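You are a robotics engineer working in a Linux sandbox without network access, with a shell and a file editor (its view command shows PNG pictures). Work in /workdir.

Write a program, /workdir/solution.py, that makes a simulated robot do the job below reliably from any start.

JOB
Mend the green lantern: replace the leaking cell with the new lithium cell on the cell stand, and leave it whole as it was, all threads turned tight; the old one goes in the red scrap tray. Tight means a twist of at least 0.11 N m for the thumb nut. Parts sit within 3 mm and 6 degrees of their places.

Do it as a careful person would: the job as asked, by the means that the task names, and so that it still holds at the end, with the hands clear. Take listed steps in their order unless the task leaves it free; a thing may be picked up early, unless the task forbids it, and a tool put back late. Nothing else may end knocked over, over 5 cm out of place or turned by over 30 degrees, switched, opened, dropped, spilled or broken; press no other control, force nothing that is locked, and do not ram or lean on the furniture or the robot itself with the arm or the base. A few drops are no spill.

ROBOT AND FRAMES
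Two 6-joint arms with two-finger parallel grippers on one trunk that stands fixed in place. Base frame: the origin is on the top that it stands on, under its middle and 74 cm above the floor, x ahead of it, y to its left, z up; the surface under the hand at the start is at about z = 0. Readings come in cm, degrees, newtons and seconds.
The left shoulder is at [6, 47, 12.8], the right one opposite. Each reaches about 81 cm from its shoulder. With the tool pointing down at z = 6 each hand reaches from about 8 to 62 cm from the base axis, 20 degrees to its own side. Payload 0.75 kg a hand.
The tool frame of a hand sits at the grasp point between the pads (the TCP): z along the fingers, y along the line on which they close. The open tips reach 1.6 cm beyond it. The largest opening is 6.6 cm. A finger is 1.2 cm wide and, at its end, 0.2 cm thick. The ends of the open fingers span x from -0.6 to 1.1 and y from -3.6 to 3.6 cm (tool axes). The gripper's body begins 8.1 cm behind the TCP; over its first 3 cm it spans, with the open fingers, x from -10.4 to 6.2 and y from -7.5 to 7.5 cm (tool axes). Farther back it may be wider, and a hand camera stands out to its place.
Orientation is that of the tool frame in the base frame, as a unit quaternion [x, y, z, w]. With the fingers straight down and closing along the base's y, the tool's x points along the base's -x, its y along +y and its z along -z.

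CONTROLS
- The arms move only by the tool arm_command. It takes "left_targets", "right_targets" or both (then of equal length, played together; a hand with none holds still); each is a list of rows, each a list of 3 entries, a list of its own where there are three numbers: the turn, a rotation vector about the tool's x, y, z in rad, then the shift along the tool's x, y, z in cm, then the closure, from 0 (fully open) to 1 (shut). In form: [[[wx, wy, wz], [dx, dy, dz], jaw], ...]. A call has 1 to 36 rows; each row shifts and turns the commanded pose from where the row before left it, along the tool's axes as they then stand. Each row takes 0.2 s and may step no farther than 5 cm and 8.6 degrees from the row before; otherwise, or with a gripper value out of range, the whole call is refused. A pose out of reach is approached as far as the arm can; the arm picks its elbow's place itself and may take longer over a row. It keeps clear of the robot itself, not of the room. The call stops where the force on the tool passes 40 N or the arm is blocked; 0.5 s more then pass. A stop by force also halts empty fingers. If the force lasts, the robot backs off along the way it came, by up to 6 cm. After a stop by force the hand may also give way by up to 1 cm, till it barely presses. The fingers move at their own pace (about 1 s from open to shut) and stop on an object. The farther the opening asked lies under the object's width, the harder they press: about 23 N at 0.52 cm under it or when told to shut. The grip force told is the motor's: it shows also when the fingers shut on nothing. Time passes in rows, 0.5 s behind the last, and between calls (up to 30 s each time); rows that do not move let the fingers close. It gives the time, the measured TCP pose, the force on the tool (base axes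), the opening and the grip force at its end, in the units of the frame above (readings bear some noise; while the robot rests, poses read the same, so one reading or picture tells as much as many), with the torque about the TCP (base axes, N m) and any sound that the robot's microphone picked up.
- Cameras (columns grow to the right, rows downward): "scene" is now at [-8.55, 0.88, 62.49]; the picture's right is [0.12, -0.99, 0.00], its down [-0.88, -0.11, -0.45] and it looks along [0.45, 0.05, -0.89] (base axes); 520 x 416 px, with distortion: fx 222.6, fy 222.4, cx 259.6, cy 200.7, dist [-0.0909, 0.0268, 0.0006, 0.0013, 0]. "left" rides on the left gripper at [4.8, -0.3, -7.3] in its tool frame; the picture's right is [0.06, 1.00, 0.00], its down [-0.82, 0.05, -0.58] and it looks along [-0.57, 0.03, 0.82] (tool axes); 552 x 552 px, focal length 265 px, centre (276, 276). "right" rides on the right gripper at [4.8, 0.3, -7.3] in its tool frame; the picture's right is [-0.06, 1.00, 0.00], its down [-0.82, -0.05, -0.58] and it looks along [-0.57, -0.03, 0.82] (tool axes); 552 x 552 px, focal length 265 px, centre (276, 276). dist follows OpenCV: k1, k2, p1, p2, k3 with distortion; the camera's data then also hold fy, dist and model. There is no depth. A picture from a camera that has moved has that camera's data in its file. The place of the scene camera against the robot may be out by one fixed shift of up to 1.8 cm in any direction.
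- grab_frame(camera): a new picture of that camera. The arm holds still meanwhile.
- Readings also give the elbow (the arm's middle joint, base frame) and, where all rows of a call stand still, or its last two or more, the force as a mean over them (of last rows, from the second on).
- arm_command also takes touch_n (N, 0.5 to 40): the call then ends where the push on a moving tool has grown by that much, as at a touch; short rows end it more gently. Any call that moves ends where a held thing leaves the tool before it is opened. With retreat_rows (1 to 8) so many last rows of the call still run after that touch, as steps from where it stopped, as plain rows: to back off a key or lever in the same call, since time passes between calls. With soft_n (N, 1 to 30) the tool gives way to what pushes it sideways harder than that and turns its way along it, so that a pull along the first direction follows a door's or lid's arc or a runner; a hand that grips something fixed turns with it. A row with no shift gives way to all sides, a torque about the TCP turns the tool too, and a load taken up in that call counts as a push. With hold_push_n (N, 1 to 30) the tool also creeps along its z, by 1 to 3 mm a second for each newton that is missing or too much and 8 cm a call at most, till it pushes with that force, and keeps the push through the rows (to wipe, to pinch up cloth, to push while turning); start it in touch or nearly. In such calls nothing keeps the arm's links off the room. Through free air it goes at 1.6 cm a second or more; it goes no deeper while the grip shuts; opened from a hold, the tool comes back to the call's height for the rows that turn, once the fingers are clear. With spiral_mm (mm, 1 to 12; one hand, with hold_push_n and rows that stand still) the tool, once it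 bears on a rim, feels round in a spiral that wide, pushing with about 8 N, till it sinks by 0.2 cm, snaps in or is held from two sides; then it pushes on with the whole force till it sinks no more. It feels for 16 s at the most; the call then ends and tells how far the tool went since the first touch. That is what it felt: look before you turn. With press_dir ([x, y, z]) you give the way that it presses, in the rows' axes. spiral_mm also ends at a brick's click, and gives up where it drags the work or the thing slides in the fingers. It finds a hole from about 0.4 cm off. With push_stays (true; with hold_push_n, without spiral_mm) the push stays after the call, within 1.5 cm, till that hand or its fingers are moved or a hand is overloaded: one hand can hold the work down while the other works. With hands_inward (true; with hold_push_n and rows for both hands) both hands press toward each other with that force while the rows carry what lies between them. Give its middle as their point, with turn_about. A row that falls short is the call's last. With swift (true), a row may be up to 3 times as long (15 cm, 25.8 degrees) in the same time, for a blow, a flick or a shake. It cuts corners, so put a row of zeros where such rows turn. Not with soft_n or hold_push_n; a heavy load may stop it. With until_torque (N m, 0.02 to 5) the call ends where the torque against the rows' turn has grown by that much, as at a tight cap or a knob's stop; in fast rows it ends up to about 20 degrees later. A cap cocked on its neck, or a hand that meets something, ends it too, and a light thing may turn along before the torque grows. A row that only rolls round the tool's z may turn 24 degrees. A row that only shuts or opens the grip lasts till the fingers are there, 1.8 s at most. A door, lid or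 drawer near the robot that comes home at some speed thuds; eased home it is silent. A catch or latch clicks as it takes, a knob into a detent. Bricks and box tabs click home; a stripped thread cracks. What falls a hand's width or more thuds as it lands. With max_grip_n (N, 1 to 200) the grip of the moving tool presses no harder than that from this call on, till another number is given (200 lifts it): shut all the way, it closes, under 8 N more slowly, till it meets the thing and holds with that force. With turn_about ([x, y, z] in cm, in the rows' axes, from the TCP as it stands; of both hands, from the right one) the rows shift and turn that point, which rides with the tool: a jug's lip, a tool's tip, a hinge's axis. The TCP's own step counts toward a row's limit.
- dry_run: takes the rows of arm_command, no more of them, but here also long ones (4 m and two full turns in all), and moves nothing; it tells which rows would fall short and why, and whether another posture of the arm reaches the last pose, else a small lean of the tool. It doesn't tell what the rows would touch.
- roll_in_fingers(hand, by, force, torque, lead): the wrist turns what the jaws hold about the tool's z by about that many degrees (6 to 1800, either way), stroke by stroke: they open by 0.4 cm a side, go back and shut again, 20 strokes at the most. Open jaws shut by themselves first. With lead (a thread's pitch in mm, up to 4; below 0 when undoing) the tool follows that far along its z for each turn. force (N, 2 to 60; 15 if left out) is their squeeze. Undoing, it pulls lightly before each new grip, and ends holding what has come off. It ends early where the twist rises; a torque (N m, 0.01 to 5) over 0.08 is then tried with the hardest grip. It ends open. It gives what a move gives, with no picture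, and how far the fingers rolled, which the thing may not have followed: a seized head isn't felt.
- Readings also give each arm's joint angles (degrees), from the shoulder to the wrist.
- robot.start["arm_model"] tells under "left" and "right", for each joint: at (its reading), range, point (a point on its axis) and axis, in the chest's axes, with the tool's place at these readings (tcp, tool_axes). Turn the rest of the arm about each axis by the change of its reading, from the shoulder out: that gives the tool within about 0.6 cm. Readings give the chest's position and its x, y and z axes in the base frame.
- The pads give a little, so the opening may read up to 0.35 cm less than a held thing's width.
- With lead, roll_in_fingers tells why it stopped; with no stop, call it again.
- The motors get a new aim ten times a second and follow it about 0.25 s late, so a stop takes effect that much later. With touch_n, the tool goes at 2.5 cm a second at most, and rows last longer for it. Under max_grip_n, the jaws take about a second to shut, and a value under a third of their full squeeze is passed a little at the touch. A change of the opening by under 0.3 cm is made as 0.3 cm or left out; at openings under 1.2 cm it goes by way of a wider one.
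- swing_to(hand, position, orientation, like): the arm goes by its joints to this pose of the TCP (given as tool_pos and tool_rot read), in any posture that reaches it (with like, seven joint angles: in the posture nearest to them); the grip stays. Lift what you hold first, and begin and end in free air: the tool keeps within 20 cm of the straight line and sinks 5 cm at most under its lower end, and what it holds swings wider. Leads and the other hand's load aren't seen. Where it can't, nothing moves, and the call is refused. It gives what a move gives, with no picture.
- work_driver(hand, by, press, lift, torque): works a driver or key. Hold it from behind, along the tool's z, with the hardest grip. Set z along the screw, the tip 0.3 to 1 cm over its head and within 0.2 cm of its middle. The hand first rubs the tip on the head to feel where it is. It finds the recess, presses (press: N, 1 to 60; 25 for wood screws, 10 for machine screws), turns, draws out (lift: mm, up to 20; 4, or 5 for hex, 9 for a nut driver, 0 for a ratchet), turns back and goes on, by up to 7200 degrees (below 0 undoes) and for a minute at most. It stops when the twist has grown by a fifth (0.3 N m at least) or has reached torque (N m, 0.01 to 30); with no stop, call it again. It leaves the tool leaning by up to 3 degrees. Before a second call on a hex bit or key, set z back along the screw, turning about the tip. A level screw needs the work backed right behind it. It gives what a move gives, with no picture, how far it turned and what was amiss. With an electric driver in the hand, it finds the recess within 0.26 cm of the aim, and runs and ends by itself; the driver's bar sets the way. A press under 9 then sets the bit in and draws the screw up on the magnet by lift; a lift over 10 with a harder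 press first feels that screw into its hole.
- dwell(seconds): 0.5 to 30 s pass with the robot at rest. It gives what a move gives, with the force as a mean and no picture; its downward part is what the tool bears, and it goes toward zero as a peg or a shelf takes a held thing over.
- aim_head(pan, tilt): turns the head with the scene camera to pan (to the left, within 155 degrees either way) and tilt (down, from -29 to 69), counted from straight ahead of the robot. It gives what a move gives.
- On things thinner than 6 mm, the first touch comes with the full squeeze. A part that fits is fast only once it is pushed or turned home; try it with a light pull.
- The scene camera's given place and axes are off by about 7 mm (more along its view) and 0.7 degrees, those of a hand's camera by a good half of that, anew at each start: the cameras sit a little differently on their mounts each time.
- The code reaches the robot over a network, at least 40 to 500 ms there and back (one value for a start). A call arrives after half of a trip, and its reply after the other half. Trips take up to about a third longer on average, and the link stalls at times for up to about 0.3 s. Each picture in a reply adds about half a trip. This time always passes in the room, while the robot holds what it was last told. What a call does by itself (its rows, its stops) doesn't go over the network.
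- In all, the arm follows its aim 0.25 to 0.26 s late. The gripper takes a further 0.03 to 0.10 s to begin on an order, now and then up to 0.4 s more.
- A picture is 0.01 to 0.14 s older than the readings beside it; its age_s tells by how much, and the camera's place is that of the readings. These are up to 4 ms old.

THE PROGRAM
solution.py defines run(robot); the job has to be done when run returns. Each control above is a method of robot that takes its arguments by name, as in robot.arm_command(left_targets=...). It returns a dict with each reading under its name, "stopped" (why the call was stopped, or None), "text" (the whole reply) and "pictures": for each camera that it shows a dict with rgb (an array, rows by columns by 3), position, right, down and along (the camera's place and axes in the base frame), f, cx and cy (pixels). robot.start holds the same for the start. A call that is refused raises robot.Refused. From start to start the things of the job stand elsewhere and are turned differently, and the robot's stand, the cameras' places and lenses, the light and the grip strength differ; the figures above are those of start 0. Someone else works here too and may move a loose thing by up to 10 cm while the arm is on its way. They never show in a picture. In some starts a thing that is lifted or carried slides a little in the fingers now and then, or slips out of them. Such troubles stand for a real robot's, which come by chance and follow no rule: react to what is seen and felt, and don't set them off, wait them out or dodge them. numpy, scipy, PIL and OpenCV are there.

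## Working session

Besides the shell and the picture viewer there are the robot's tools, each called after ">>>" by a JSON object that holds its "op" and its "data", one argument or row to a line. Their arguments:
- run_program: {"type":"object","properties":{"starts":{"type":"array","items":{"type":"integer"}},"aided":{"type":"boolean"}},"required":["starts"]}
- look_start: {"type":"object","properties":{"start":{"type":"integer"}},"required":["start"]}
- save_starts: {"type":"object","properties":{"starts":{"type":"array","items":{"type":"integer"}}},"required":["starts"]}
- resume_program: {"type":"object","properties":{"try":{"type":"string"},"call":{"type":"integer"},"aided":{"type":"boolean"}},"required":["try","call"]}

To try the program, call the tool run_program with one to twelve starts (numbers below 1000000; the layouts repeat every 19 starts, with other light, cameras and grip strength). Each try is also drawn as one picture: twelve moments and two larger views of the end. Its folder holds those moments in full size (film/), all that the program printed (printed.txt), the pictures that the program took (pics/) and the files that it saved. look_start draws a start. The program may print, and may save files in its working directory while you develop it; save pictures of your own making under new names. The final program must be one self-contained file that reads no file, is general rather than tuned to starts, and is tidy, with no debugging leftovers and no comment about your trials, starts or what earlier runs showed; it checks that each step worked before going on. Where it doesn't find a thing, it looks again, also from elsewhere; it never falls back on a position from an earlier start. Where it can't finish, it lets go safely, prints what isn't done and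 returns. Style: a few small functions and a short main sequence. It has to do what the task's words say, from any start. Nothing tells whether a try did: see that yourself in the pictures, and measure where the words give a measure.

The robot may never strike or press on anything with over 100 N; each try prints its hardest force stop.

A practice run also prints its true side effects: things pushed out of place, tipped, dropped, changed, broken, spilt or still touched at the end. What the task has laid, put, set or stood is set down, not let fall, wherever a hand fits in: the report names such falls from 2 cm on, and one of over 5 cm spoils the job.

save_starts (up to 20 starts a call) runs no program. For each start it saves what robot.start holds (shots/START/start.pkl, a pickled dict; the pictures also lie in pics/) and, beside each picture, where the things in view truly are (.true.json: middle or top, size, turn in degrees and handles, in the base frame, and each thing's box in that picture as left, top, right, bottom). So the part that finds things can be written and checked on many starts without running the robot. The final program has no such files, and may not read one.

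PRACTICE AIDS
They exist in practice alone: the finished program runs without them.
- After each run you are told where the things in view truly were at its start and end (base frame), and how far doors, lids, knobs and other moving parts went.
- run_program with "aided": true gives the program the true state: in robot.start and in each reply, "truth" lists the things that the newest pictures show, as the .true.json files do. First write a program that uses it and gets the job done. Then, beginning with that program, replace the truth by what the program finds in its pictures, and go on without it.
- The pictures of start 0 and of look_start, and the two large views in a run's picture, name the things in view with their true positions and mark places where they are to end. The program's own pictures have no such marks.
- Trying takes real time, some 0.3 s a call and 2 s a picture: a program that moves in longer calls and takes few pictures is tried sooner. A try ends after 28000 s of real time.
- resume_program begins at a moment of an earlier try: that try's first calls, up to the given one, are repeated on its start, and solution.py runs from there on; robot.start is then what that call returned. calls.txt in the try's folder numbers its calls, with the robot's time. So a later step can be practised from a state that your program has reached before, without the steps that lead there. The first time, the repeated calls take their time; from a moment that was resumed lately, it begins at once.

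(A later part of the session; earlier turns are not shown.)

>>> {"op": "run_program", "data": {
  "starts": [0],
  "aided": true
}}

```text
start 0: the program ran to its end; ended at 21 s after 21 calls; force stops 0; side effects: none; picture: runs/003_start0/film.png
truly, at the start (base frame, cm): lantern base middle [29.8, 1.1, 7.6], turned -91.0 degrees; lithium cell middle [32.4, 14.2, 3.3], turned -135.0 degrees; cell cover middle [29.8, 1.1, 5.9], turned -91.0 degrees; reflector disc middle [29.8, 1.1, 8.1], turned -91.0 degrees; diode tower middle [29.8, 1.1, 10.3], turned -91.0 degrees; lantern globe middle [29.8, 1.1, 10.1], turned -91.0 degrees; lantern hood middle [29.8, 1.1, 13.0], turned -91.0 degrees; thumb nut middle [29.8, 1.1, 14.8], turned -91.0 degrees; red scrap tray top [32.5, -25.0, 0.4], turned -90.0 degrees; scrap tray middle [32.5, -25.0, 1.4], turned -90.0 degrees; travel adapter middle [45.0, 12.0, 2.3], turned -82.0 degrees; cell stand middle [32.0, 25.0, 1.0], turned -90.0 degrees; leaflet middle [63.1, -7.1, 13.3], turned -91.0 degrees; light bulb middle [25.0, -48.0, 2.9], turned -8.0 degrees
truly, at the end (base frame, cm): lantern base middle [29.8, 1.1, 7.6], turned -91.0 degrees; lithium cell middle [32.4, 14.2, 3.3], turned -135.0 degrees; cell cover middle [29.8, 1.1, 5.9], turned -91.0 degrees; reflector disc middle [29.8, 1.1, 8.1], turned -91.0 degrees; diode tower middle [29.8, 1.1, 10.3], turned -91.0 degrees; lantern globe middle [29.8, 1.1, 10.1], turned -91.0 degrees; lantern hood middle [29.8, 1.1, 13.0], turned -91.0 degrees; thumb nut middle [29.8, 1.1, 14.8], turned -91.0 degrees; red scrap tray top [32.5, -25.0, 0.4], turned -90.0 degrees; cell stand middle [32.0, 25.0, 1.0], turned -90.0 degrees; travel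 adapter middle [45.0, 12.0, 2.3], turned -82.0 degrees; light bulb middle [25.0, -48.0, 2.9], turned -8.0 degrees; scrap tray middle [32.5, -25.0, 1.4], turned -90.0 degrees
, 68.6]
left cmd [ 45. -17.  24.] err [-3.14 17.14  0.16] rot [-0.3 -0.3  0.3] F [-4.1  7.8 -2.8] w 6.61 stop None pics [] q [62.5, 40.7, 0.0, 32.3, -30.8, 89.0, 58.5]
taken
dict_keys(['stopped', 'text', 'taken', 'truth', 'pictures'])
[{'name': 'lantern base', 'centre': [29.8, 1.1, 7.6], 'size': [8.4, 5.6, 15.2], 'yaw': -91.0, 'tilt': 0, 'foot_top_z': [0.0, 15.2]}, {'name': 'lithium cell', 'centre': [32.4, 14.2, 3.3], 'size': [1.8, 1.8, 6.6], 'yaw': -135.0, 'tilt': 0, 'foot_top_z': [0.0, 6.6]}, {'name': 'cell cover', 'centre': [29.8, 1.1, 5.9], 'size': [8.4, 5.6, 3.4], 'yaw': -91.0, 'tilt': 0, 'foot_top_z': [4.2, 7.6]}, {'name': 'reflector disc', 'centre': [29.8, 1.1, 8.1], 'size': [4.5, 4.5, 1.0], 'yaw': -91.0, 'tilt': 0, 'foot_top_z': [7.6, 8.6]}, {'name': 'diode tower', 'centre': [29.8, 1.1, 10.3], 'size': [2.2, 2.2, 3.3], 'yaw': -91.0, 'tilt': 0, 'foot_top_z': [8.6, 11.9]}, {'name': 'lantern globe', 'centre': [29.8, 1.1, 10.1], 'size': [5.4, 5.3, 5.0], 'yaw': -91.0, 'tilt': 0, 'foot_top_z': [7.6, 12.6]}, {'name': 'lantern hood', 'centre': [29.8, 1.1, 13.0], 'size': [5.8, 5.8, 2.0], 'yaw': -91.0, 'tilt': 0, 'foot_top_z': [12.0, 14.0]}, {'name': 'thumb nut', 'centre': [29.8, 1.1, 14.8], 'size': [3.0, 3.0, 1.6], 'yaw': -91.0, 'tilt': 0, 'foot_top_z': [14.0, 15.6]}, {'name': 'red scrap tray', 'top': [32.5, -25.0, 0.4], 'size': [14.0, 10.0], 'yaw': -90.0}, {'name': 'travel adapter', 'centre': [45.0, 12.0, 2.3], 'size': [3.6, 4.0, 4.6], 'yaw': -82.0, 'tilt': 0, 'foot_top_z': [0.0, 4.6]}, {'name': 'leaflet', 'centre': [63.1, -7.1, 13.3], 'size': [42.0, 19.3, 26.5], 'yaw': -91.0, 'tilt': 0, 'foot_top_z':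 [0.0, 26.5]}, {'name': 'scrap tray', 'centre': [32.5, -25.0, 1.4], 'size': [15.0, 11.0, 2.8], 'yaw': -90.0, 'tilt': 0, 'foot_top_z': [0.0, 2.8]}, {'name': 'light bulb', 'centre': [25.0, -48.0, 2.9], 'size': [10.5, 5.8, 5.8], 'yaw': -8.0, 'tilt': 0, 'foot_top_z': [0.0, 5.8]}, {'name': 'cell stand', 'centre': [32.0, 25.0, 1.0], 'size': [10.0, 5.0, 2.0], 'yaw': -90.0, 'tilt': 0, 'foot_top_z': [0.0, 2.0]}]
left cmd [25. 12. 28.] err [-2.76 16.68 -0.09] rot [-0.2 -0.3  0. ] F [ 1.5 -2.9  1.7] w 6.61 stop None pics [] q [48.5, -21.1, 0.0, 101.5, -0.1, 99.2, 48.5]
left cmd [30.  1. 19.] err [-3.34 17.63  0.13] rot [-0.1 -0.2 -0.1] F [-2.4  3.5 -1.4] w 6.61 stop None pics [] q [54.0, -1.3, 0.0, 98.6, 0.0, 82.5, 53.8]
left cmd [25.  1. 22.] err [-2.76 17.08 -0.96] rot [0.7 0.3 0. ] F [ 0.8 -2.  -0.9] w 6.61 stop None pics [] q [60.7, -4.6, 0.0, 98.7, -0.1, 86.6, 60.7]
```

```bash
cd /workdir; ls runs/003_start0 runs/003_start0/pics; cut -c1-330 runs/003_start0/printed.txt; cut -c1-200 runs/003_start0/calls.txt
```

```text
runs/003_start0:
calls.txt
film
film.png
pics
printed.txt
solution.py

runs/003_start0/pics:
000_left.json
000_left.png
000_right.json
000_right.png
000_scene.json
000_scene.png
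003_left.json
003_left.png
006_left.json
006_left.png
009_left.json
009_left.png
011_left.json
011_left.png
015_left.json
015_left.png
017_left.json
017_left.png
022_left.json
022_left.png
024_left.json
024_left.png
['Refused', 'start']
right cmd [ 28. -35.  30.] err [ 0.11  0.18 -0.14] rot [0.3 0.  0.1] F [3.4 0.9 2.8] w 6.61 stop None pics [] q [28.8, -18.4, 0.0, 95.5, 0.0, 103.4, 28.8]
clock: 2.0
left_tool_pos: [27.48, 9.34, 28.26]
left_tool_rot: [0.0, 1.0, 0.006, -0.004]
left_ft_force: [-1.4, 1.5, -1.4]
left_ft_torque: [-0.12, -0.07, -0.07]
left_grip_width: 6.61
left_grasp_force: 0.0
left_joint angles: [60.3, 18.1, 0.0, 54.9, 0.0, 107.9, 60.2]
left_elbow: [13.4, 34.01, 39.49]
right_tool_pos: [28.11, -34.82, 29.86]
right_tool_rot: [0.0, 1.0, -0.002, -0.004]
right_ft_force: [3.4, 0.9, 2.8]
right_ft_torque: [0.03, -0.09, -0.03]
right_grip_width: 6.61
right_grasp_force: 0.1
right_joint angles: [28.8, -18.4, 0.0, 95.5, 0.0, 103.4, 28.8]
right_elbow: [2.68, -48.81, 43.11]
right joints allow a turn about the tool's z of: [140.0, -200.0]
chest position: [-0.01, 0.01, 12.81]
chest axes: [[1.0, 0.0, 0.0], [0.0, 1.0, 0.0], [0.0, 0.0, 1.0]]
head pan, tilt: [6.8, 63.0]
dict_keys(['stopped', 'text', 'clock', 'left_tool_pos', 'left_tool_rot', 'left_ft_force', 'left_ft_torque', 'left_grip_width', 'left_grasp_force', 'left_joint angles', 'left_elbow', 'right_tool_pos', 'right_tool_rot', 'right_ft_force', 'right_ft_torque', 'right_grip_width', 'right_grasp_force', 'right_joint angles', 'right_elbow
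left cmd [47.  5. 24.] err [-0.44  0.18  0.27] rot [-0.3  0.8 -0.3] F [-4.4  6.1 -2.9] w 6.61 stop None pics [] q [54.9, 33.9, 0.0, 43.8, -27.4, 81.7, 53.6]
left cmd [45.  5. 15.] err [ 0.03  0.02 -1.41] rot [1.1 1.2 0.2] F [ 4.6 -5.3  0. ] w 6.61 stop None pics [] q [56.6, 32.4, 0.0, 66.7, -31.5, 65.3, 66.0]
left cmd [45.  5. 24.] err [ 0.01 -0.02 -0.81] rot [0.7 0.6 0.4] F [-1.2  2.9 -3.7] w 6.61 stop None pics [] q [56.7, 32.0, 0.0, 49.3, -29.1, 80.3, 57.0]
left cmd [47. -7. 24.] err [-1.35  8.21  0.61] rot [-0.6 -0.2  0.2] F [-1.7  3.1 -0.9] w 6.61 stop None pics [] q [58.4, 49.3, 0.0, 14.8, -29.2, 94.6, 50.7]
left cmd [45. -7. 15.] err [-1.33  7.94 -1.73] rot [1.4 1.2 0.2] F [ 5.2 -8.7  0.7] w 6.61 stop None pics [] q [60.3, 39.4, 0.0, 55.0, -31.5, 71.4, 66.5]
left cmd [45. -7. 24.] err [-1.41  8.14  0.29] rot [-0.5 -0.2 -0. ] F [-4.3  9.1 -2.6] w 6.61 stop None pics [] q [60.3, 40.4, 0.0, 32.5, -29.9, 87.9, 56.4]
left cmd [ 47. -17.  24.] err [-3.   17.14  0.36] rot [-0.5 -0.1  0.2] F [-1.5  3.  -1.8] w 6.61 stop None pics [] q [60.4, 49.6, 0.0, 14.8, -29.9, 95.4, 52.4]
left cmd [ 45. -17.  15.] err [-3.   16.95 -1.98] rot [1.5 1.  0.2] F [ 4.3 -8.5  0.1] w 6.61 stop None pics [] q [62.4, 39.7, 0.0, 55.1, -32.0, 72.2, 68.6]
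left cmd [ 45. -17.  24.] err [-3.14 17.14  0.16] rot [-0.3 -0.3  0.3] F [-4.1  7.8 -2.8] w 6.61 stop None pics [] q [62.5, 40.7, 0.0, 32.3, -30.8, 89.0, 58.5]
taken
dict_keys(['stopped', 'text', 'taken', 'truth', 'pictures'])
[{'name': 'lantern base', 'centre': [29.8, 1.1, 7.6], 'size': [8.4, 5.6, 15.2], 'yaw': -91.0, 'tilt': 0, 'foot_top_z': [0.0, 15.2]}, {'name': 'lithium cell', 'centre': [32.4, 14.2, 3.3], 'size': [1.8, 1.8, 6.6], 'yaw': -135.0, 'tilt': 0, 'foot_top_z': [0.0, 6.6]}, {'name': 'cell cover', 'centre': [29.8, 1.1, 5.9], 'size': [8.4, 
left cmd [25. 12. 28.] err [-2.76 16.68 -0.09] rot [-0.2 -0.3  0. ] F [ 1.5 -2.9  1.7] w 6.61 stop None pics [] q [48.5, -21.1, 0.0, 101.5, -0.1, 99.2, 48.5]
left cmd [30.  1. 19.] err [-3.34 17.63  0.13] rot [-0.1 -0.2 -0.1] F [-2.4  3.5 -1.4] w 6.61 stop None pics [] q [54.0, -1.3, 0.0, 98.6, 0.0, 82.5, 53.8]
left cmd [25.  1. 22.] err [-2.76 17.08 -0.96] rot [0.7 0.3 0. ] F [ 0.8 -2.  -0.9] w 6.61 stop None pics [] q [60.7, -4.6, 0.0, 98.7, -0.1, 86.6, 60.7]
1 2.0 s arm_command
2 4.0 s arm_command
3 4.1 s grab_frame
4 5.5 s arm_command
5 5.7 s grab_frame
6 7.0 s arm_command
7 8.0 s arm_command
8 8.1 s grab_frame
9 9.6 s arm_command
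10 9.7 s grab_frame
11 10.9 s arm_command
12 11.8 s arm_command
13 11.9 s grab_frame
14 13.4 s arm_command
15 13.5 s grab_frame
16 14.8 s arm_command
17 17.8 s arm_command
18 19.6 s arm_command
19 19.7 s grab_frame
20 20.7 s arm_command
21 20.8 s grab_frame
```

```bash
cd /workdir; python3 -c "
from PIL import Image
ims=[Image.open(f'runs/003_start0/pics/{n}_left.png').rotate(180) for n in ('003','006','009','011')]
W=Image.new('RGB',(552*2,552*2))
for i,m in enumerate(ims): W.paste(m,(552*(i%2),552*(i//2)))
W.resize((1500,1500),Image.LANCZOS).save('pics/a.png')
"
```

```text
(no output)
```

View /workdir/pics/a.png

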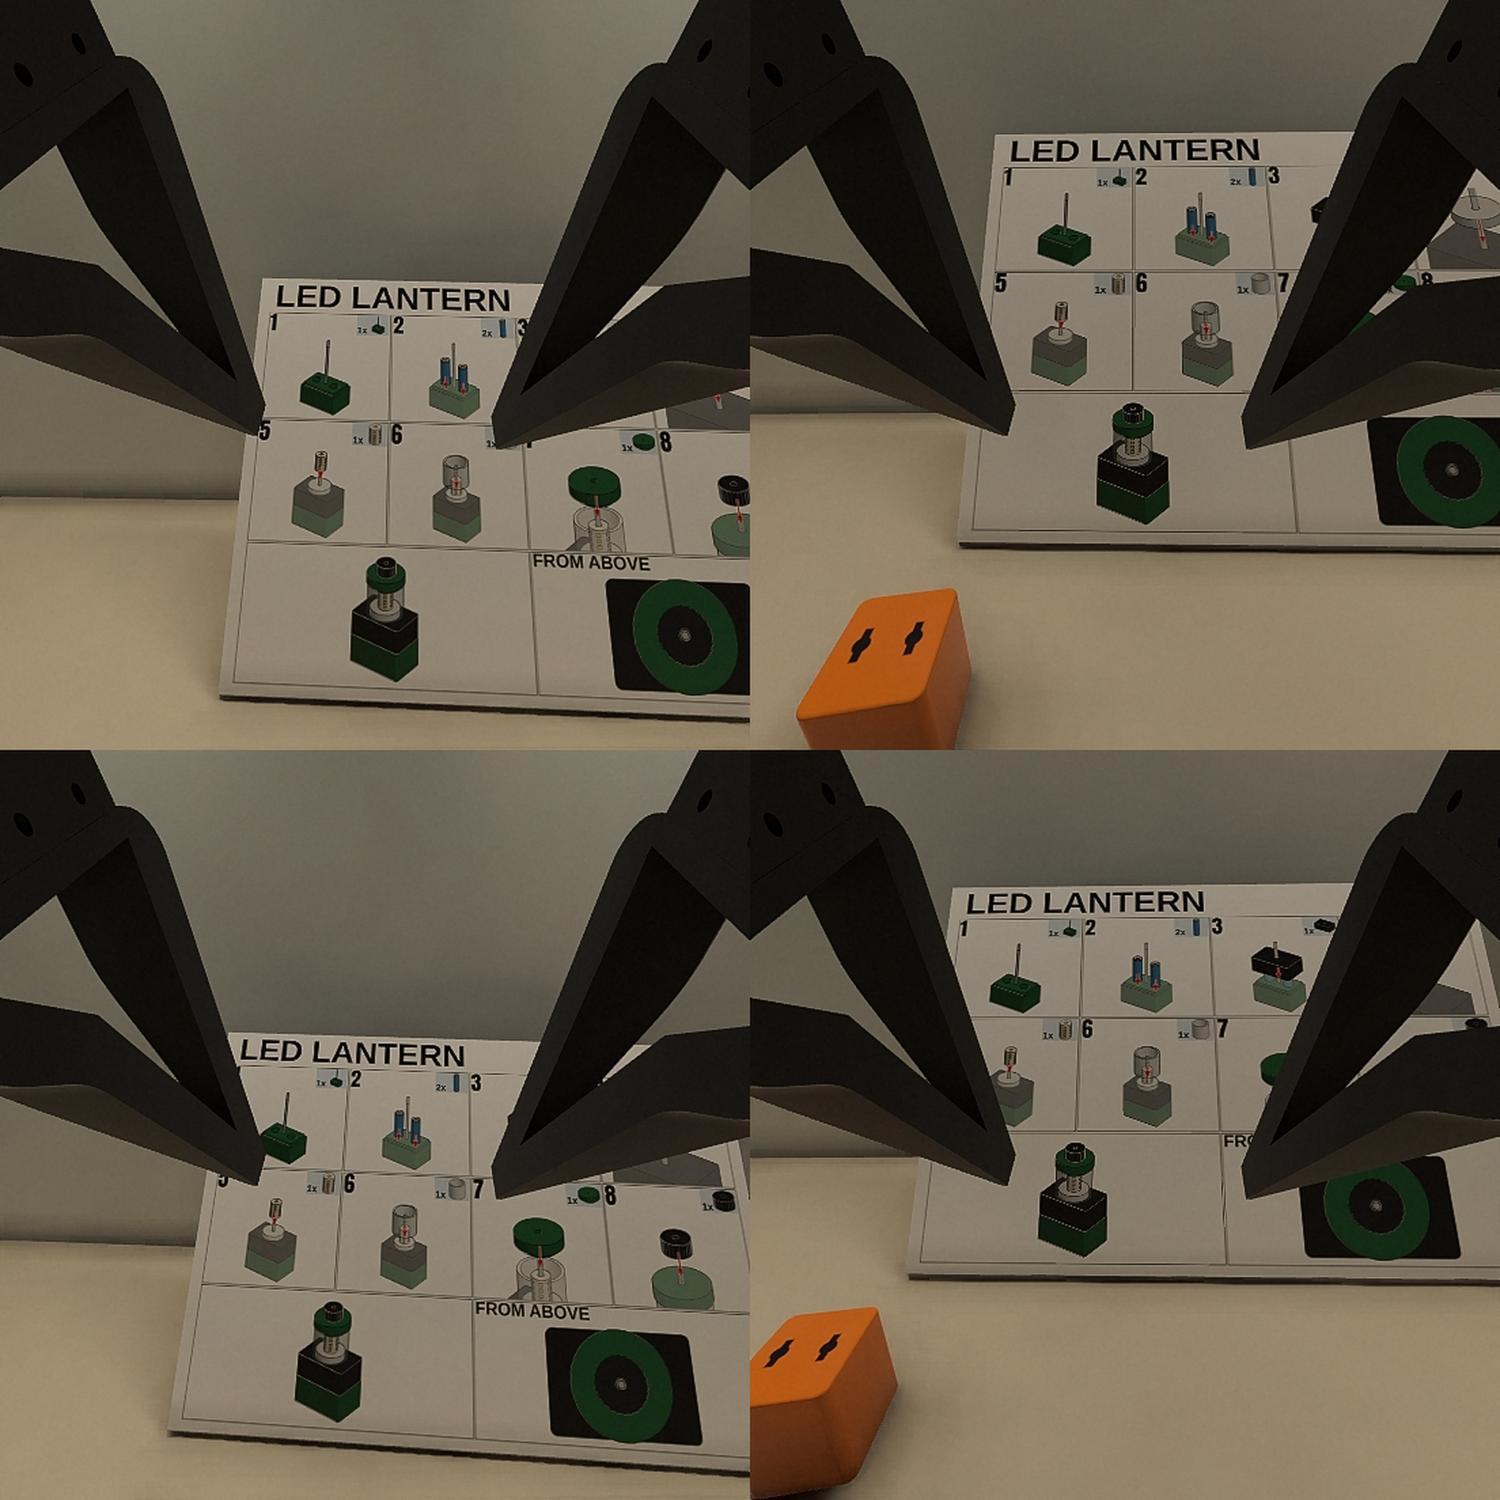

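```bash
cd /workdir; cat > dev/lib0.py <<'E'
import numpy as np, cv2, pickle, time
from scipy.spatial.transform import Rotation as Rot
DOWN = np.diag([-1.0, 1.0, -1.0])
def rz(d): return Rot.from_euler('z', d, degrees=True).as_matrix()
def ry(d): return Rot.from_euler('y', d, degrees=True).as_matrix()
def rx(d): return Rot.from_euler('x', d, degrees=True).as_matrix()
def ori(yaw, pitch=0): return rz(yaw) @ ry(-pitch) @ DOWN
LOG = []
class Arm:
    def __init__(s, robot, side, state=None):
        s.robot, s.side = robot, side
        s.take(robot.start)
        s.cp, s.cR = s.p.copy(), s.R.copy()
        s.jaw = 0.0 if s.width > 6.4 else 1.0
    def take(s, r):
        s.r = r
        s.p = np.array(r[s.side + '_tool_pos'], float)
        s.R = Rot.from_quat(r[s.side + '_tool_rot']).as_matrix()
        s.width = r[s.side + '_grip_width']
        s.f = np.array(r[s.side + '_ft_force'])
        s.q = r[s.side + '_joint angles']
    def rows(s, p, R, step=3.0, turn=7.0, jaw=None):
        jaw = s.jaw if jaw is None else jaw
        rv = Rot.from_matrix(s.cR.T @ R).as_rotvec()
        n = int(max(1, np.ceil(np.linalg.norm(p - s.cp) / step), np.ceil(np.degrees(np.linalg.norm(rv)) / turn)))
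        out, cur = [], s.cR
        for i in range(n):
            out.append([(rv / n).tolist(), (cur.T @ (p - s.cp) / n).tolist(), jaw])
            cur = cur @ Rot.from_rotvec(rv / n).as_matrix()
        return out
    def go(s, p=None, R=None, jaw=None, step=3.0, turn=7.0, **kw):
        p = s.cp if p is None else np.array(p, float); R = s.cR if R is None else R
        if jaw is not None: s.jaw = jaw
        rows = s.rows(p, R, step, turn)
        for i in range(0, len(rows), 36):
            r = s.robot.arm_command(**{s.side + '_targets': rows[i:i + 36]}, **kw)
            s.take(r)
        s.cp, s.cR = p, R
        s.show(p, R)
        return r
    def show(s, p, R):
        r = s.r
        extra = [l for l in r['text'].split('\n') if not l.startswith(('left_', 'right_', 'clock', 'chest', 'head', 'left joints', 'right joints'))]
        print(s.side[0], 'cmd', np.round(p, 2), 'err', np.round(s.p - p, 2), 'rot', np.round(np.degrees(Rot.from_matrix(s.R @ R.T).as_rotvec()), 1), 'F', s.f, 'w', s.width, 'g', r[s.side + '_grasp_force'], r['stopped'] or '', *extra)
    def snap(s, tag=''):
        r = s.robot.grab_frame(camera=s.side)
        LOG.append(dict(tag=tag, side=s.side, pic=r['pictures'][s.side], truth=r.get('truth'), read={k: v for k, v in s.r.items() if k not in ('pictures', 'truth')}))
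        return r['pictures'][s.side]
def save(): pickle.dump(LOG, open('log.pkl', 'wb'))
E
cat > dev/e2.py <<'E'
def run(robot):
    L, R = Arm(robot, 'left'), Arm(robot, 'right')
    C = np.array([29.8, 1.1, 0])
    R.go([28, -35, 30])
    def view(A, yaw, pitch, back, z):
        A.go(C + rz(yaw) @ [-back, 0, 0] + [0, 0, z], ori(yaw, pitch)); A.snap()
    view(L, -60, 20, 5, 22)
    view(L, -60, 35, 8, 16)
    view(L, -90, 35, 6, 16)
    view(L, -90, 35, 6, 12)
    view(L, -30, 35, 7, 16)
    view(L, 0, 0, 5, 20)
    view(L, 0, 0, 0, 19)
    view(L, -60, 0, 0, 19)
    L.go([22, 25, 28], ori(0))
    R.go([22, -15, 28], ori(0))
    view(R, 60, 20, 5, 22)
    view(R, 60, 35, 8, 16)
    view(R, 90, 35, 6, 16)
    view(R, 30, 35, 7, 16)
    save()
E
cat dev/lib0.py dev/e2.py > solution.py
cat > dev/mont.py <<'E'
import sys, pickle, numpy as np, cv2
def mont(ims, out, cols=3, size=None, gain=1.0, labels=None):
    ims=[np.clip(i.astype(float)*gain,0,255).astype(np.uint8) for i in ims]
    if size: ims=[cv2.resize(i,(size,int(size*i.shape[0]/i.shape[1])),interpolation=cv2.INTER_CUBIC if size>i.shape[1] else cv2.INTER_AREA) for i in ims]
    h=max(i.shape[0] for i in ims); w=max(i.shape[1] for i in ims)
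    cols=min(cols,len(ims)); rows=-(-len(ims)//cols)
    W=np.zeros((rows*h,cols*w,3),np.uint8)
    for k,i in enumerate(ims):
        i=np.ascontiguousarray(i)
        if labels: cv2.putText(i,str(labels[k]),(4,14),0,0.45,(255,255,0),1)
        W[k//cols*h:k//cols*h+i.shape[0],k%cols*w:k%cols*w+i.shape[1]]=i
    cv2.imwrite(out,W[:,:,::-1])
E
```

```text
(no output)
```

>>> {"op": "run_program", "data": {
  "starts": [0],
  "aided": true
}}

```text
start 0: the program ran to its end; ended at 31 s after 27 calls; force stops 0; side effects: none; picture: runs/004_start0/film.png
truly, at the start (base frame, cm): lantern base middle [29.8, 1.1, 7.6], turned -91.0 degrees; lithium cell middle [32.4, 14.2, 3.3], turned -135.0 degrees; cell cover middle [29.8, 1.1, 5.9], turned -91.0 degrees; reflector disc middle [29.8, 1.1, 8.1], turned -91.0 degrees; diode tower middle [29.8, 1.1, 10.3], turned -91.0 degrees; lantern globe middle [29.8, 1.1, 10.1], turned -91.0 degrees; lantern hood middle [29.8, 1.1, 13.0], turned -91.0 degrees; thumb nut middle [29.8, 1.1, 14.8], turned -91.0 degrees; red scrap tray top [32.5, -25.0, 0.4], turned -90.0 degrees; scrap tray middle [32.5, -25.0, 1.4], turned -90.0 degrees; travel adapter middle [45.0, 12.0, 2.3], turned -82.0 degrees; cell stand middle [32.0, 25.0, 1.0], turned -90.0 degrees; leaflet middle [63.1, -7.1, 13.3], turned -91.0 degrees; light bulb middle [25.0, -48.0, 2.9], turned -8.0 degrees
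truly, at the end (base frame, cm): lantern base middle [29.8, 1.1, 7.6], turned -91.0 degrees; lithium cell middle [32.4, 14.2, 3.3], turned -135.0 degrees; cell cover middle [29.8, 1.1, 5.9], turned -91.0 degrees; reflector disc middle [29.8, 1.1, 8.1], turned -91.0 degrees; diode tower middle [29.8, 1.1, 10.3], turned -91.0 degrees; lantern globe middle [29.8, 1.1, 10.1], turned -91.0 degrees; lantern hood middle [29.8, 1.1, 13.0], turned -91.0 degrees; thumb nut middle [29.8, 1.1, 14.8], turned -91.0 degrees; red scrap tray top [32.5, -25.0, 0.4], turned -90.0 degrees; scrap tray middle [32.5, -25.0, 1.4], turned -90.0 degrees; cell stand middle [32.0, 25.0, 1.0], turned -90.0 degrees; travel adapter middle [45.0, 12.0, 2.3], turned -82.0 degrees; leaflet middle [63.1, -7.1, 13.3], turned -91.0 degrees
r cmd [ 28. -35.  30.] err [ 0.11  0.18 -0.14] rot [0.3 0.  0.1] F [3.4 0.9 2.8] w 6.61 g 0.1 
l cmd [27.3   5.43 22.  ] err [ 0.28 -0.21 -0.91] rot [1.2 0.2 0.7] F [ 3.1 -5.7  1.8] w 6.61 g 0.1 
l cmd [25.8   8.03 16.  ] err [ 0.13 -0.06 -0.55] rot [ 1.   0.6 -0.1] F [ 2.6 -2.8 -0.3] w 6.61 g 0.0 
l cmd [29.8  7.1 16. ] err [-0.34  0.23  0.4 ] rot [-0.2 -0.5 -0. ] F [-2.4  3.  -2. ] w 6.61 g 0.0 
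l cmd [29.8  7.1 12. ] err [ 0.   -0.17  0.99] rot [-0.7 -0.8 -0.3] F [ 0.8 -0.9  1.7] w 6.61 g 0.0 
l cmd [23.74  4.6  16.  ] err [0.06 0.3  0.22] rot [-0.3 -0.1  0. ] F [-1.2  3.7 -1.3] w 6.61 g 0.1 
l cmd [24.8  1.1 20. ] err [-0.09  0.29  0.35] rot [-0.5 -0.8 -0.5] F [-2.8  6.1 -2.4] w 6.61 g 0.0 
l cmd [29.8  1.1 19. ] err [-0.23  0.21  0.38] rot [-0.2 -0.5  0.1] F [-3.9  6.8 -3.3] w 6.61 g 0.0 
l cmd [29.8  1.1 19. ] err [-0.09  0.05  0.36] rot [-0.1 -0.2  0.4] F [-1.7  3.6  1. ] w 6.61 g 0.0 
l cmd [22. 25. 28.] err [ 0.19 -0.5  -0.29] rot [-0.2  0.1 -0.7] F [ 2.2 -3.   1.6] w 6.61 g 0.0 
r cmd [ 22. -15.  28.] err [-0.24 -0.52  0.04] rot [-0.2  0.1 -0.1] F [-1.5 -3.4 -3.1] w 6.61 g 0.1 
r cmd [27.3  -3.23 22.  ] err [-0.29 -0.18  0.06] rot [-0.5 -0.2 -0. ] F [-1.4 -3.7 -1.2] w 6.61 g 0.0 
r cmd [25.8  -5.83 16.  ] err [ 0.26  0.13 -0.66] rot [-1.1  0.4 -0.1] F [1.9 4.5 0.2] w 6.61 g 0.2 
r cmd [29.8 -4.9 16. ] err [-0.39 -0.22  0.11] rot [-0.2 -0.4  0. ] F [-3.3 -3.7 -0.7] w 6.61 g 0.0 
r cmd [23.74 -2.4  16.  ] err [ 0.03 -0.33  0.12] rot [-0.1 -0.4  0.3] F [ 0.3 -5.  -0.5] w 6.61 g 0.1
```

```bash
cd /workdir; ls runs/004_start0; cat > dev/show.py <<'E'
import sys; sys.path.insert(0,'/workdir/dev')
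from mont import *
L=pickle.load(open(sys.argv[1]+'/log.pkl','rb'))
idx=eval(sys.argv[2]) if len(sys.argv)>2 else range(len(L))
size=int(sys.argv[3]) if len(sys.argv)>3 else 400
cols=int(sys.argv[4]) if len(sys.argv)>4 else 4
crop=eval(sys.argv[5]) if len(sys.argv)>5 else (0,0,552,552)
mont([L[i]['pic']['rgb'][::-1,::-1][crop[1]:crop[3],crop[0]:crop[2]] for i in idx],'/workdir/pics/a.png',cols,size,1.4,[f"{i} {L[i]['tag']}" for i in idx])
E
python3 dev/show.py runs/004_start0
```

```text
calls.txt
film
film.png
log.pkl
pics
printed.txt
solution.py
```

View /workdir/pics/a.png

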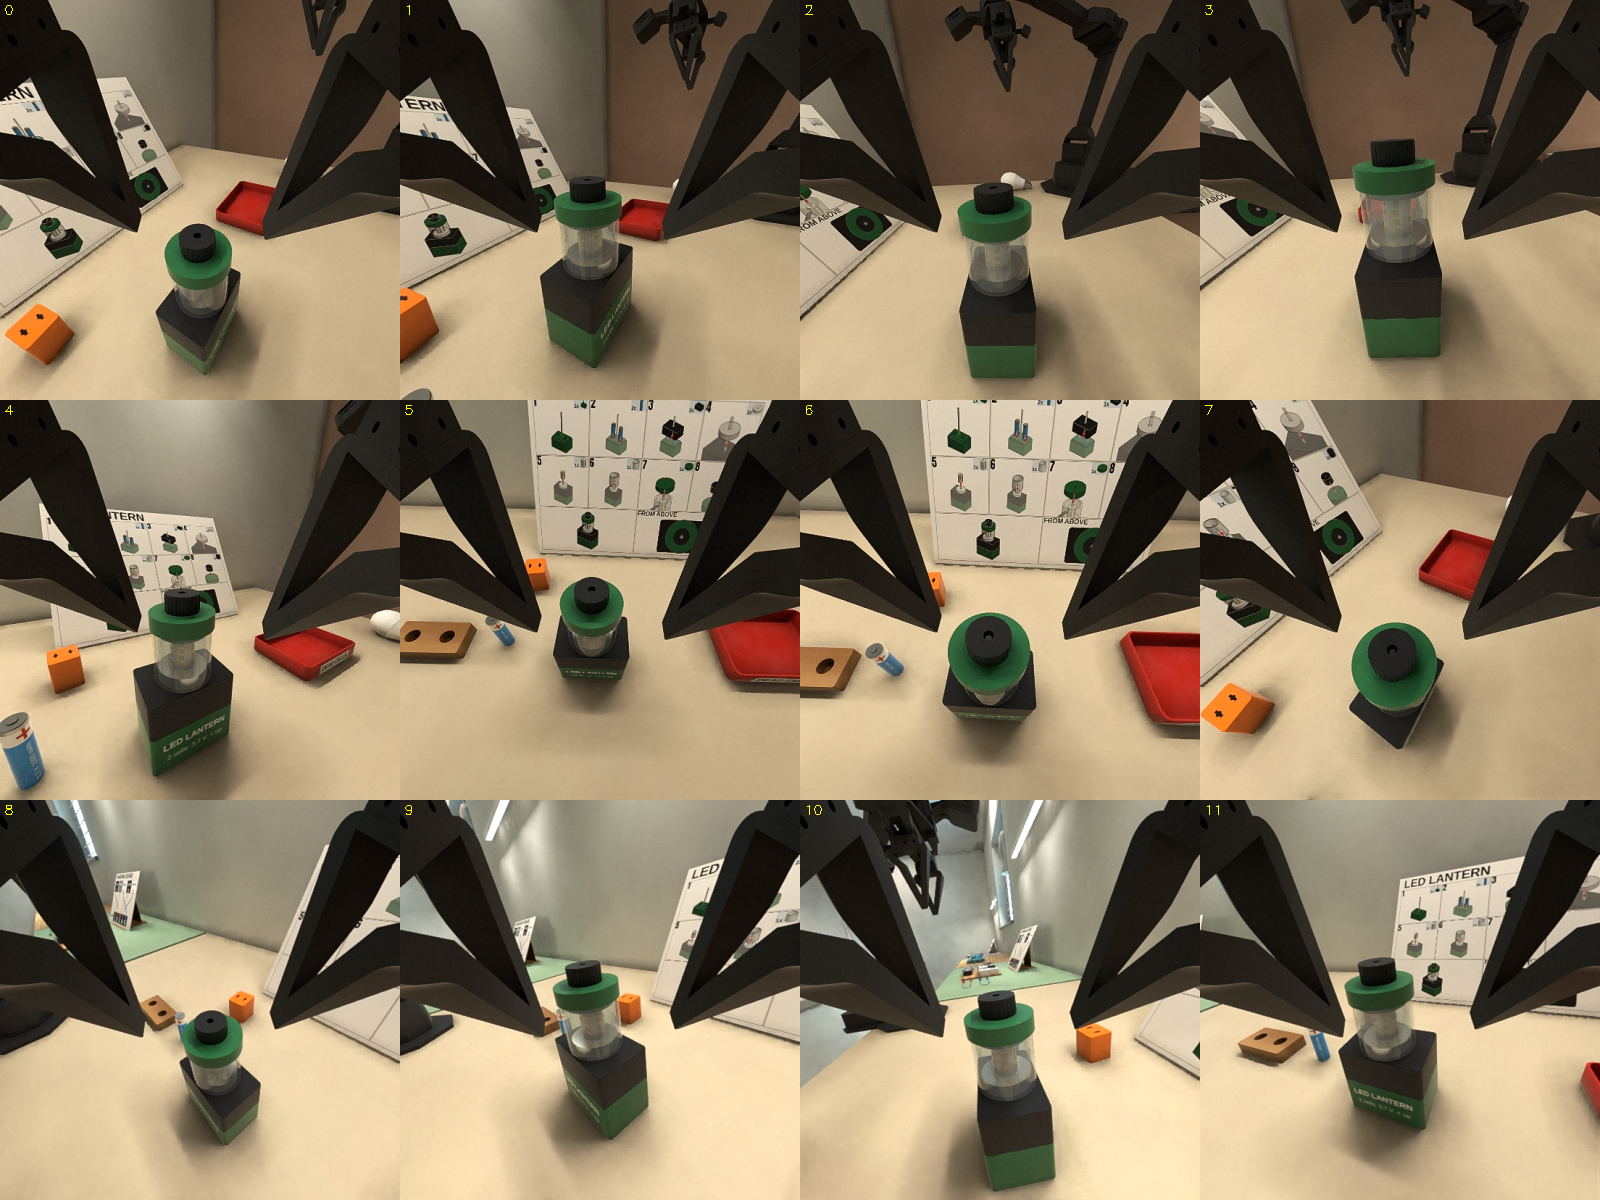

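```bash
cd /workdir; grep -ho '"name": "lithium cell"[^}]*' shots/*/pics/000_scene.true.json | grep -o '"tilt": [0-9]*' | sort | uniq -c; python3 dev/show.py runs/004_start0 [3,4,6] 530 3 "(170,180,390,530)"
```

```text
     19 "tilt": 0
```

View /workdir/pics/a.png

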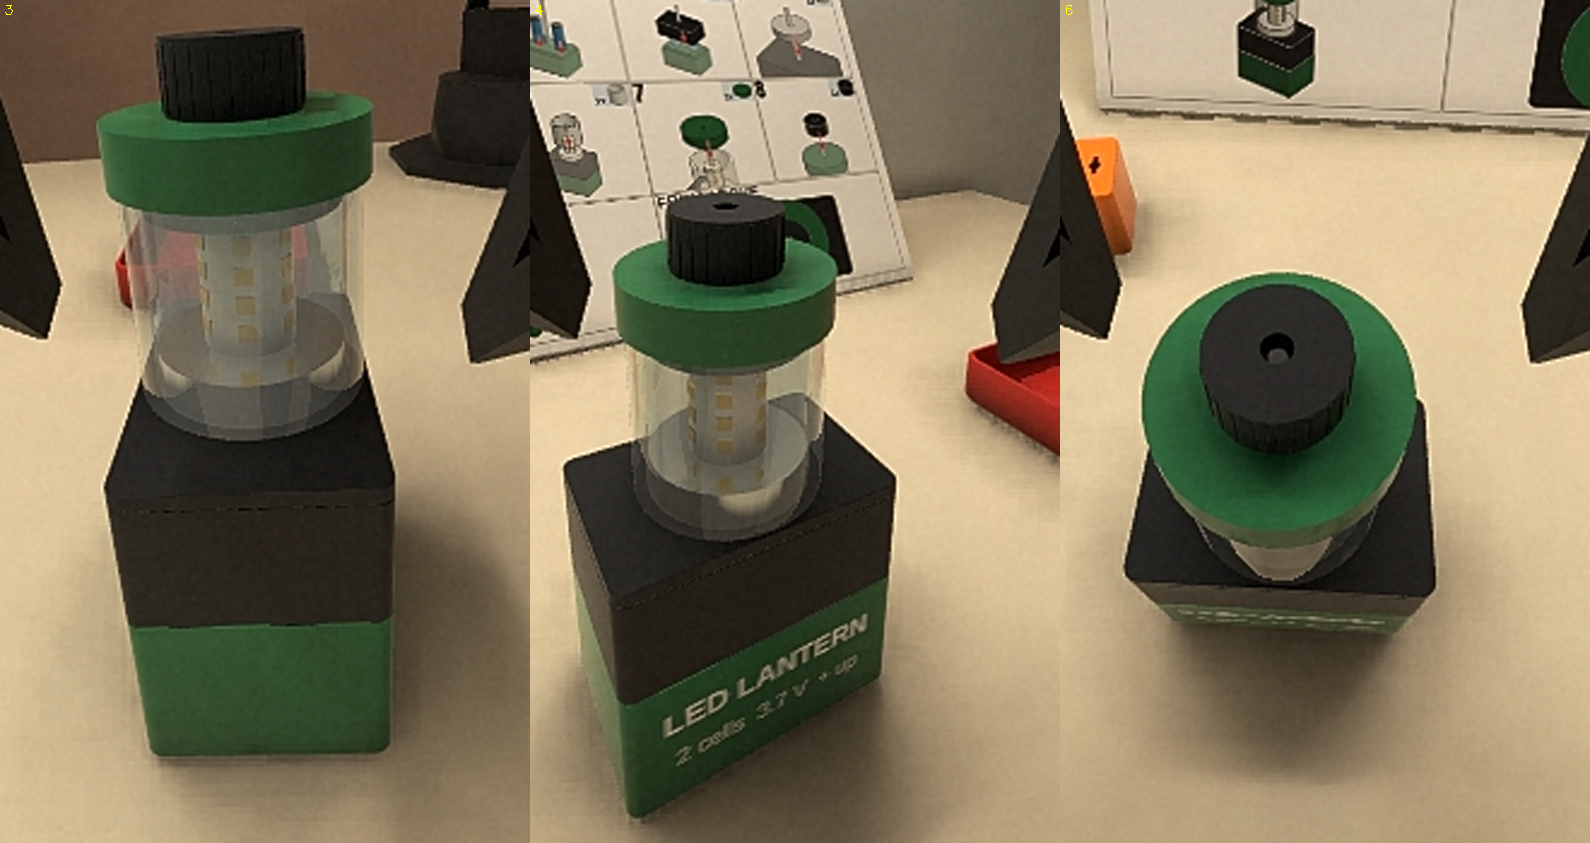

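```bash
cd /workdir; cat > dev/e3.py <<'E'
def run(robot):
    L, R = Arm(robot, 'left'), Arm(robot, 'right')
    for A, sg in ((L, 1), (R, -1)):
        A.go([A.p[0], A.p[1], 30])
        A.go([15, sg * 22, 26], ori(-90 * sg, -15))
        for j in (0, 0.3, 0.6, 1.0):
            A.go(jaw=j); A.snap(str(j))
        A.go(jaw=0)
    save()
    A = L
    A.go([28, 20, 24], ori(-50))
    for ax in range(3):
        for sg in (1, -1):
            for k in range(6):
                d = np.zeros(3); d[ax] = 0.15 * sg
                A.go(A.cp + rz(-50) @ d)
E
cat dev/lib0.py dev/e3.py > solution.py; python3 -c "
import pickle,numpy as np
from scipy.spatial.transform import Rotation as Rot
for s in range(0,19,3):
    d=pickle.load(open(f'shots/{s}/start.pkl','rb'))
    for h in ('left','right'):
        p=d['pictures'][h]; R=Rot.from_quat(d[h+'_tool_rot']).as_matrix()
        print(s,h,p['f'],p['cx'],p.get('dist'),np.round(R.T@(p['position']-d[h+'_tool_pos']),2),np.round(R.T@p['along'],3),np.round(R.T@p['right'],3))
    print(d['pictures']['scene']['f'],d['pictures']['scene']['position'])
"
```

```text
0 left 264.7 276.0 None [ 4.77 -0.23 -7.45] [-0.576  0.033  0.817] [0.058 0.998 0.001]
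0 right 264.7 276.0 None [ 4.67  0.36 -7.25] [-0.574 -0.036  0.818] [-0.06   0.998  0.002]
222.6 [-8.55  0.88 62.49]
3 left 264.7 276.0 None [ 4.77 -0.26 -7.38] [-0.576  0.035  0.817] [0.061 0.998 0.   ]
3 right 264.7 276.0 None [ 4.67  0.25 -7.28] [-0.574 -0.034  0.818] [-0.06   0.998  0.   ]
267.1 [-8.84  1.35 62.32]
6 left 264.7 276.0 None [ 4.82 -0.3  -7.43] [-0.573  0.036  0.819] [ 0.059  0.998 -0.002]
6 right 264.7 276.0 None [ 4.79  0.39 -7.26] [-0.573 -0.033  0.819] [-0.06   0.998 -0.001]
235.2 [-7.82  2.1  63.34]
9 left 264.7 276.0 None [ 4.81 -0.32 -7.37] [-0.573  0.033  0.819] [0.058 0.998 0.   ]
9 right 264.7 276.0 None [ 4.86  0.3  -7.26] [-0.575 -0.036  0.818] [-0.06   0.998  0.002]
254.6 [-7.09 -3.47 64.65]
12 left 264.7 276.0 None [ 4.72 -0.31 -7.42] [-0.573  0.033  0.819] [ 0.058  0.998 -0.   ]
12 right 264.7 276.0 None [ 4.76  0.17 -7.28] [-0.575 -0.036  0.818] [-0.062  0.998  0.   ]
286.5 [-7.66  2.94 63.76]
15 left 264.7 276.0 None [ 4.75 -0.27 -7.38] [-0.575  0.034  0.817] [0.06  0.998 0.001]
15 right 264.7 276.0 None [ 4.69  0.22 -7.3 ] [-0.574 -0.036  0.818] [-0.06   0.998  0.002]
245.8 [-6.64 -1.55 64.56]
18 left 264.7 276.0 None [ 4.79 -0.26 -7.42] [-0.573  0.036  0.819] [ 0.061  0.998 -0.001]
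18 right 264.7 276.0 None [ 4.75  0.41 -7.22] [-0.575 -0.034  0.817] [-0.06   0.998 -0.001]
271.5 [-6.68 -3.93 65.48]
```

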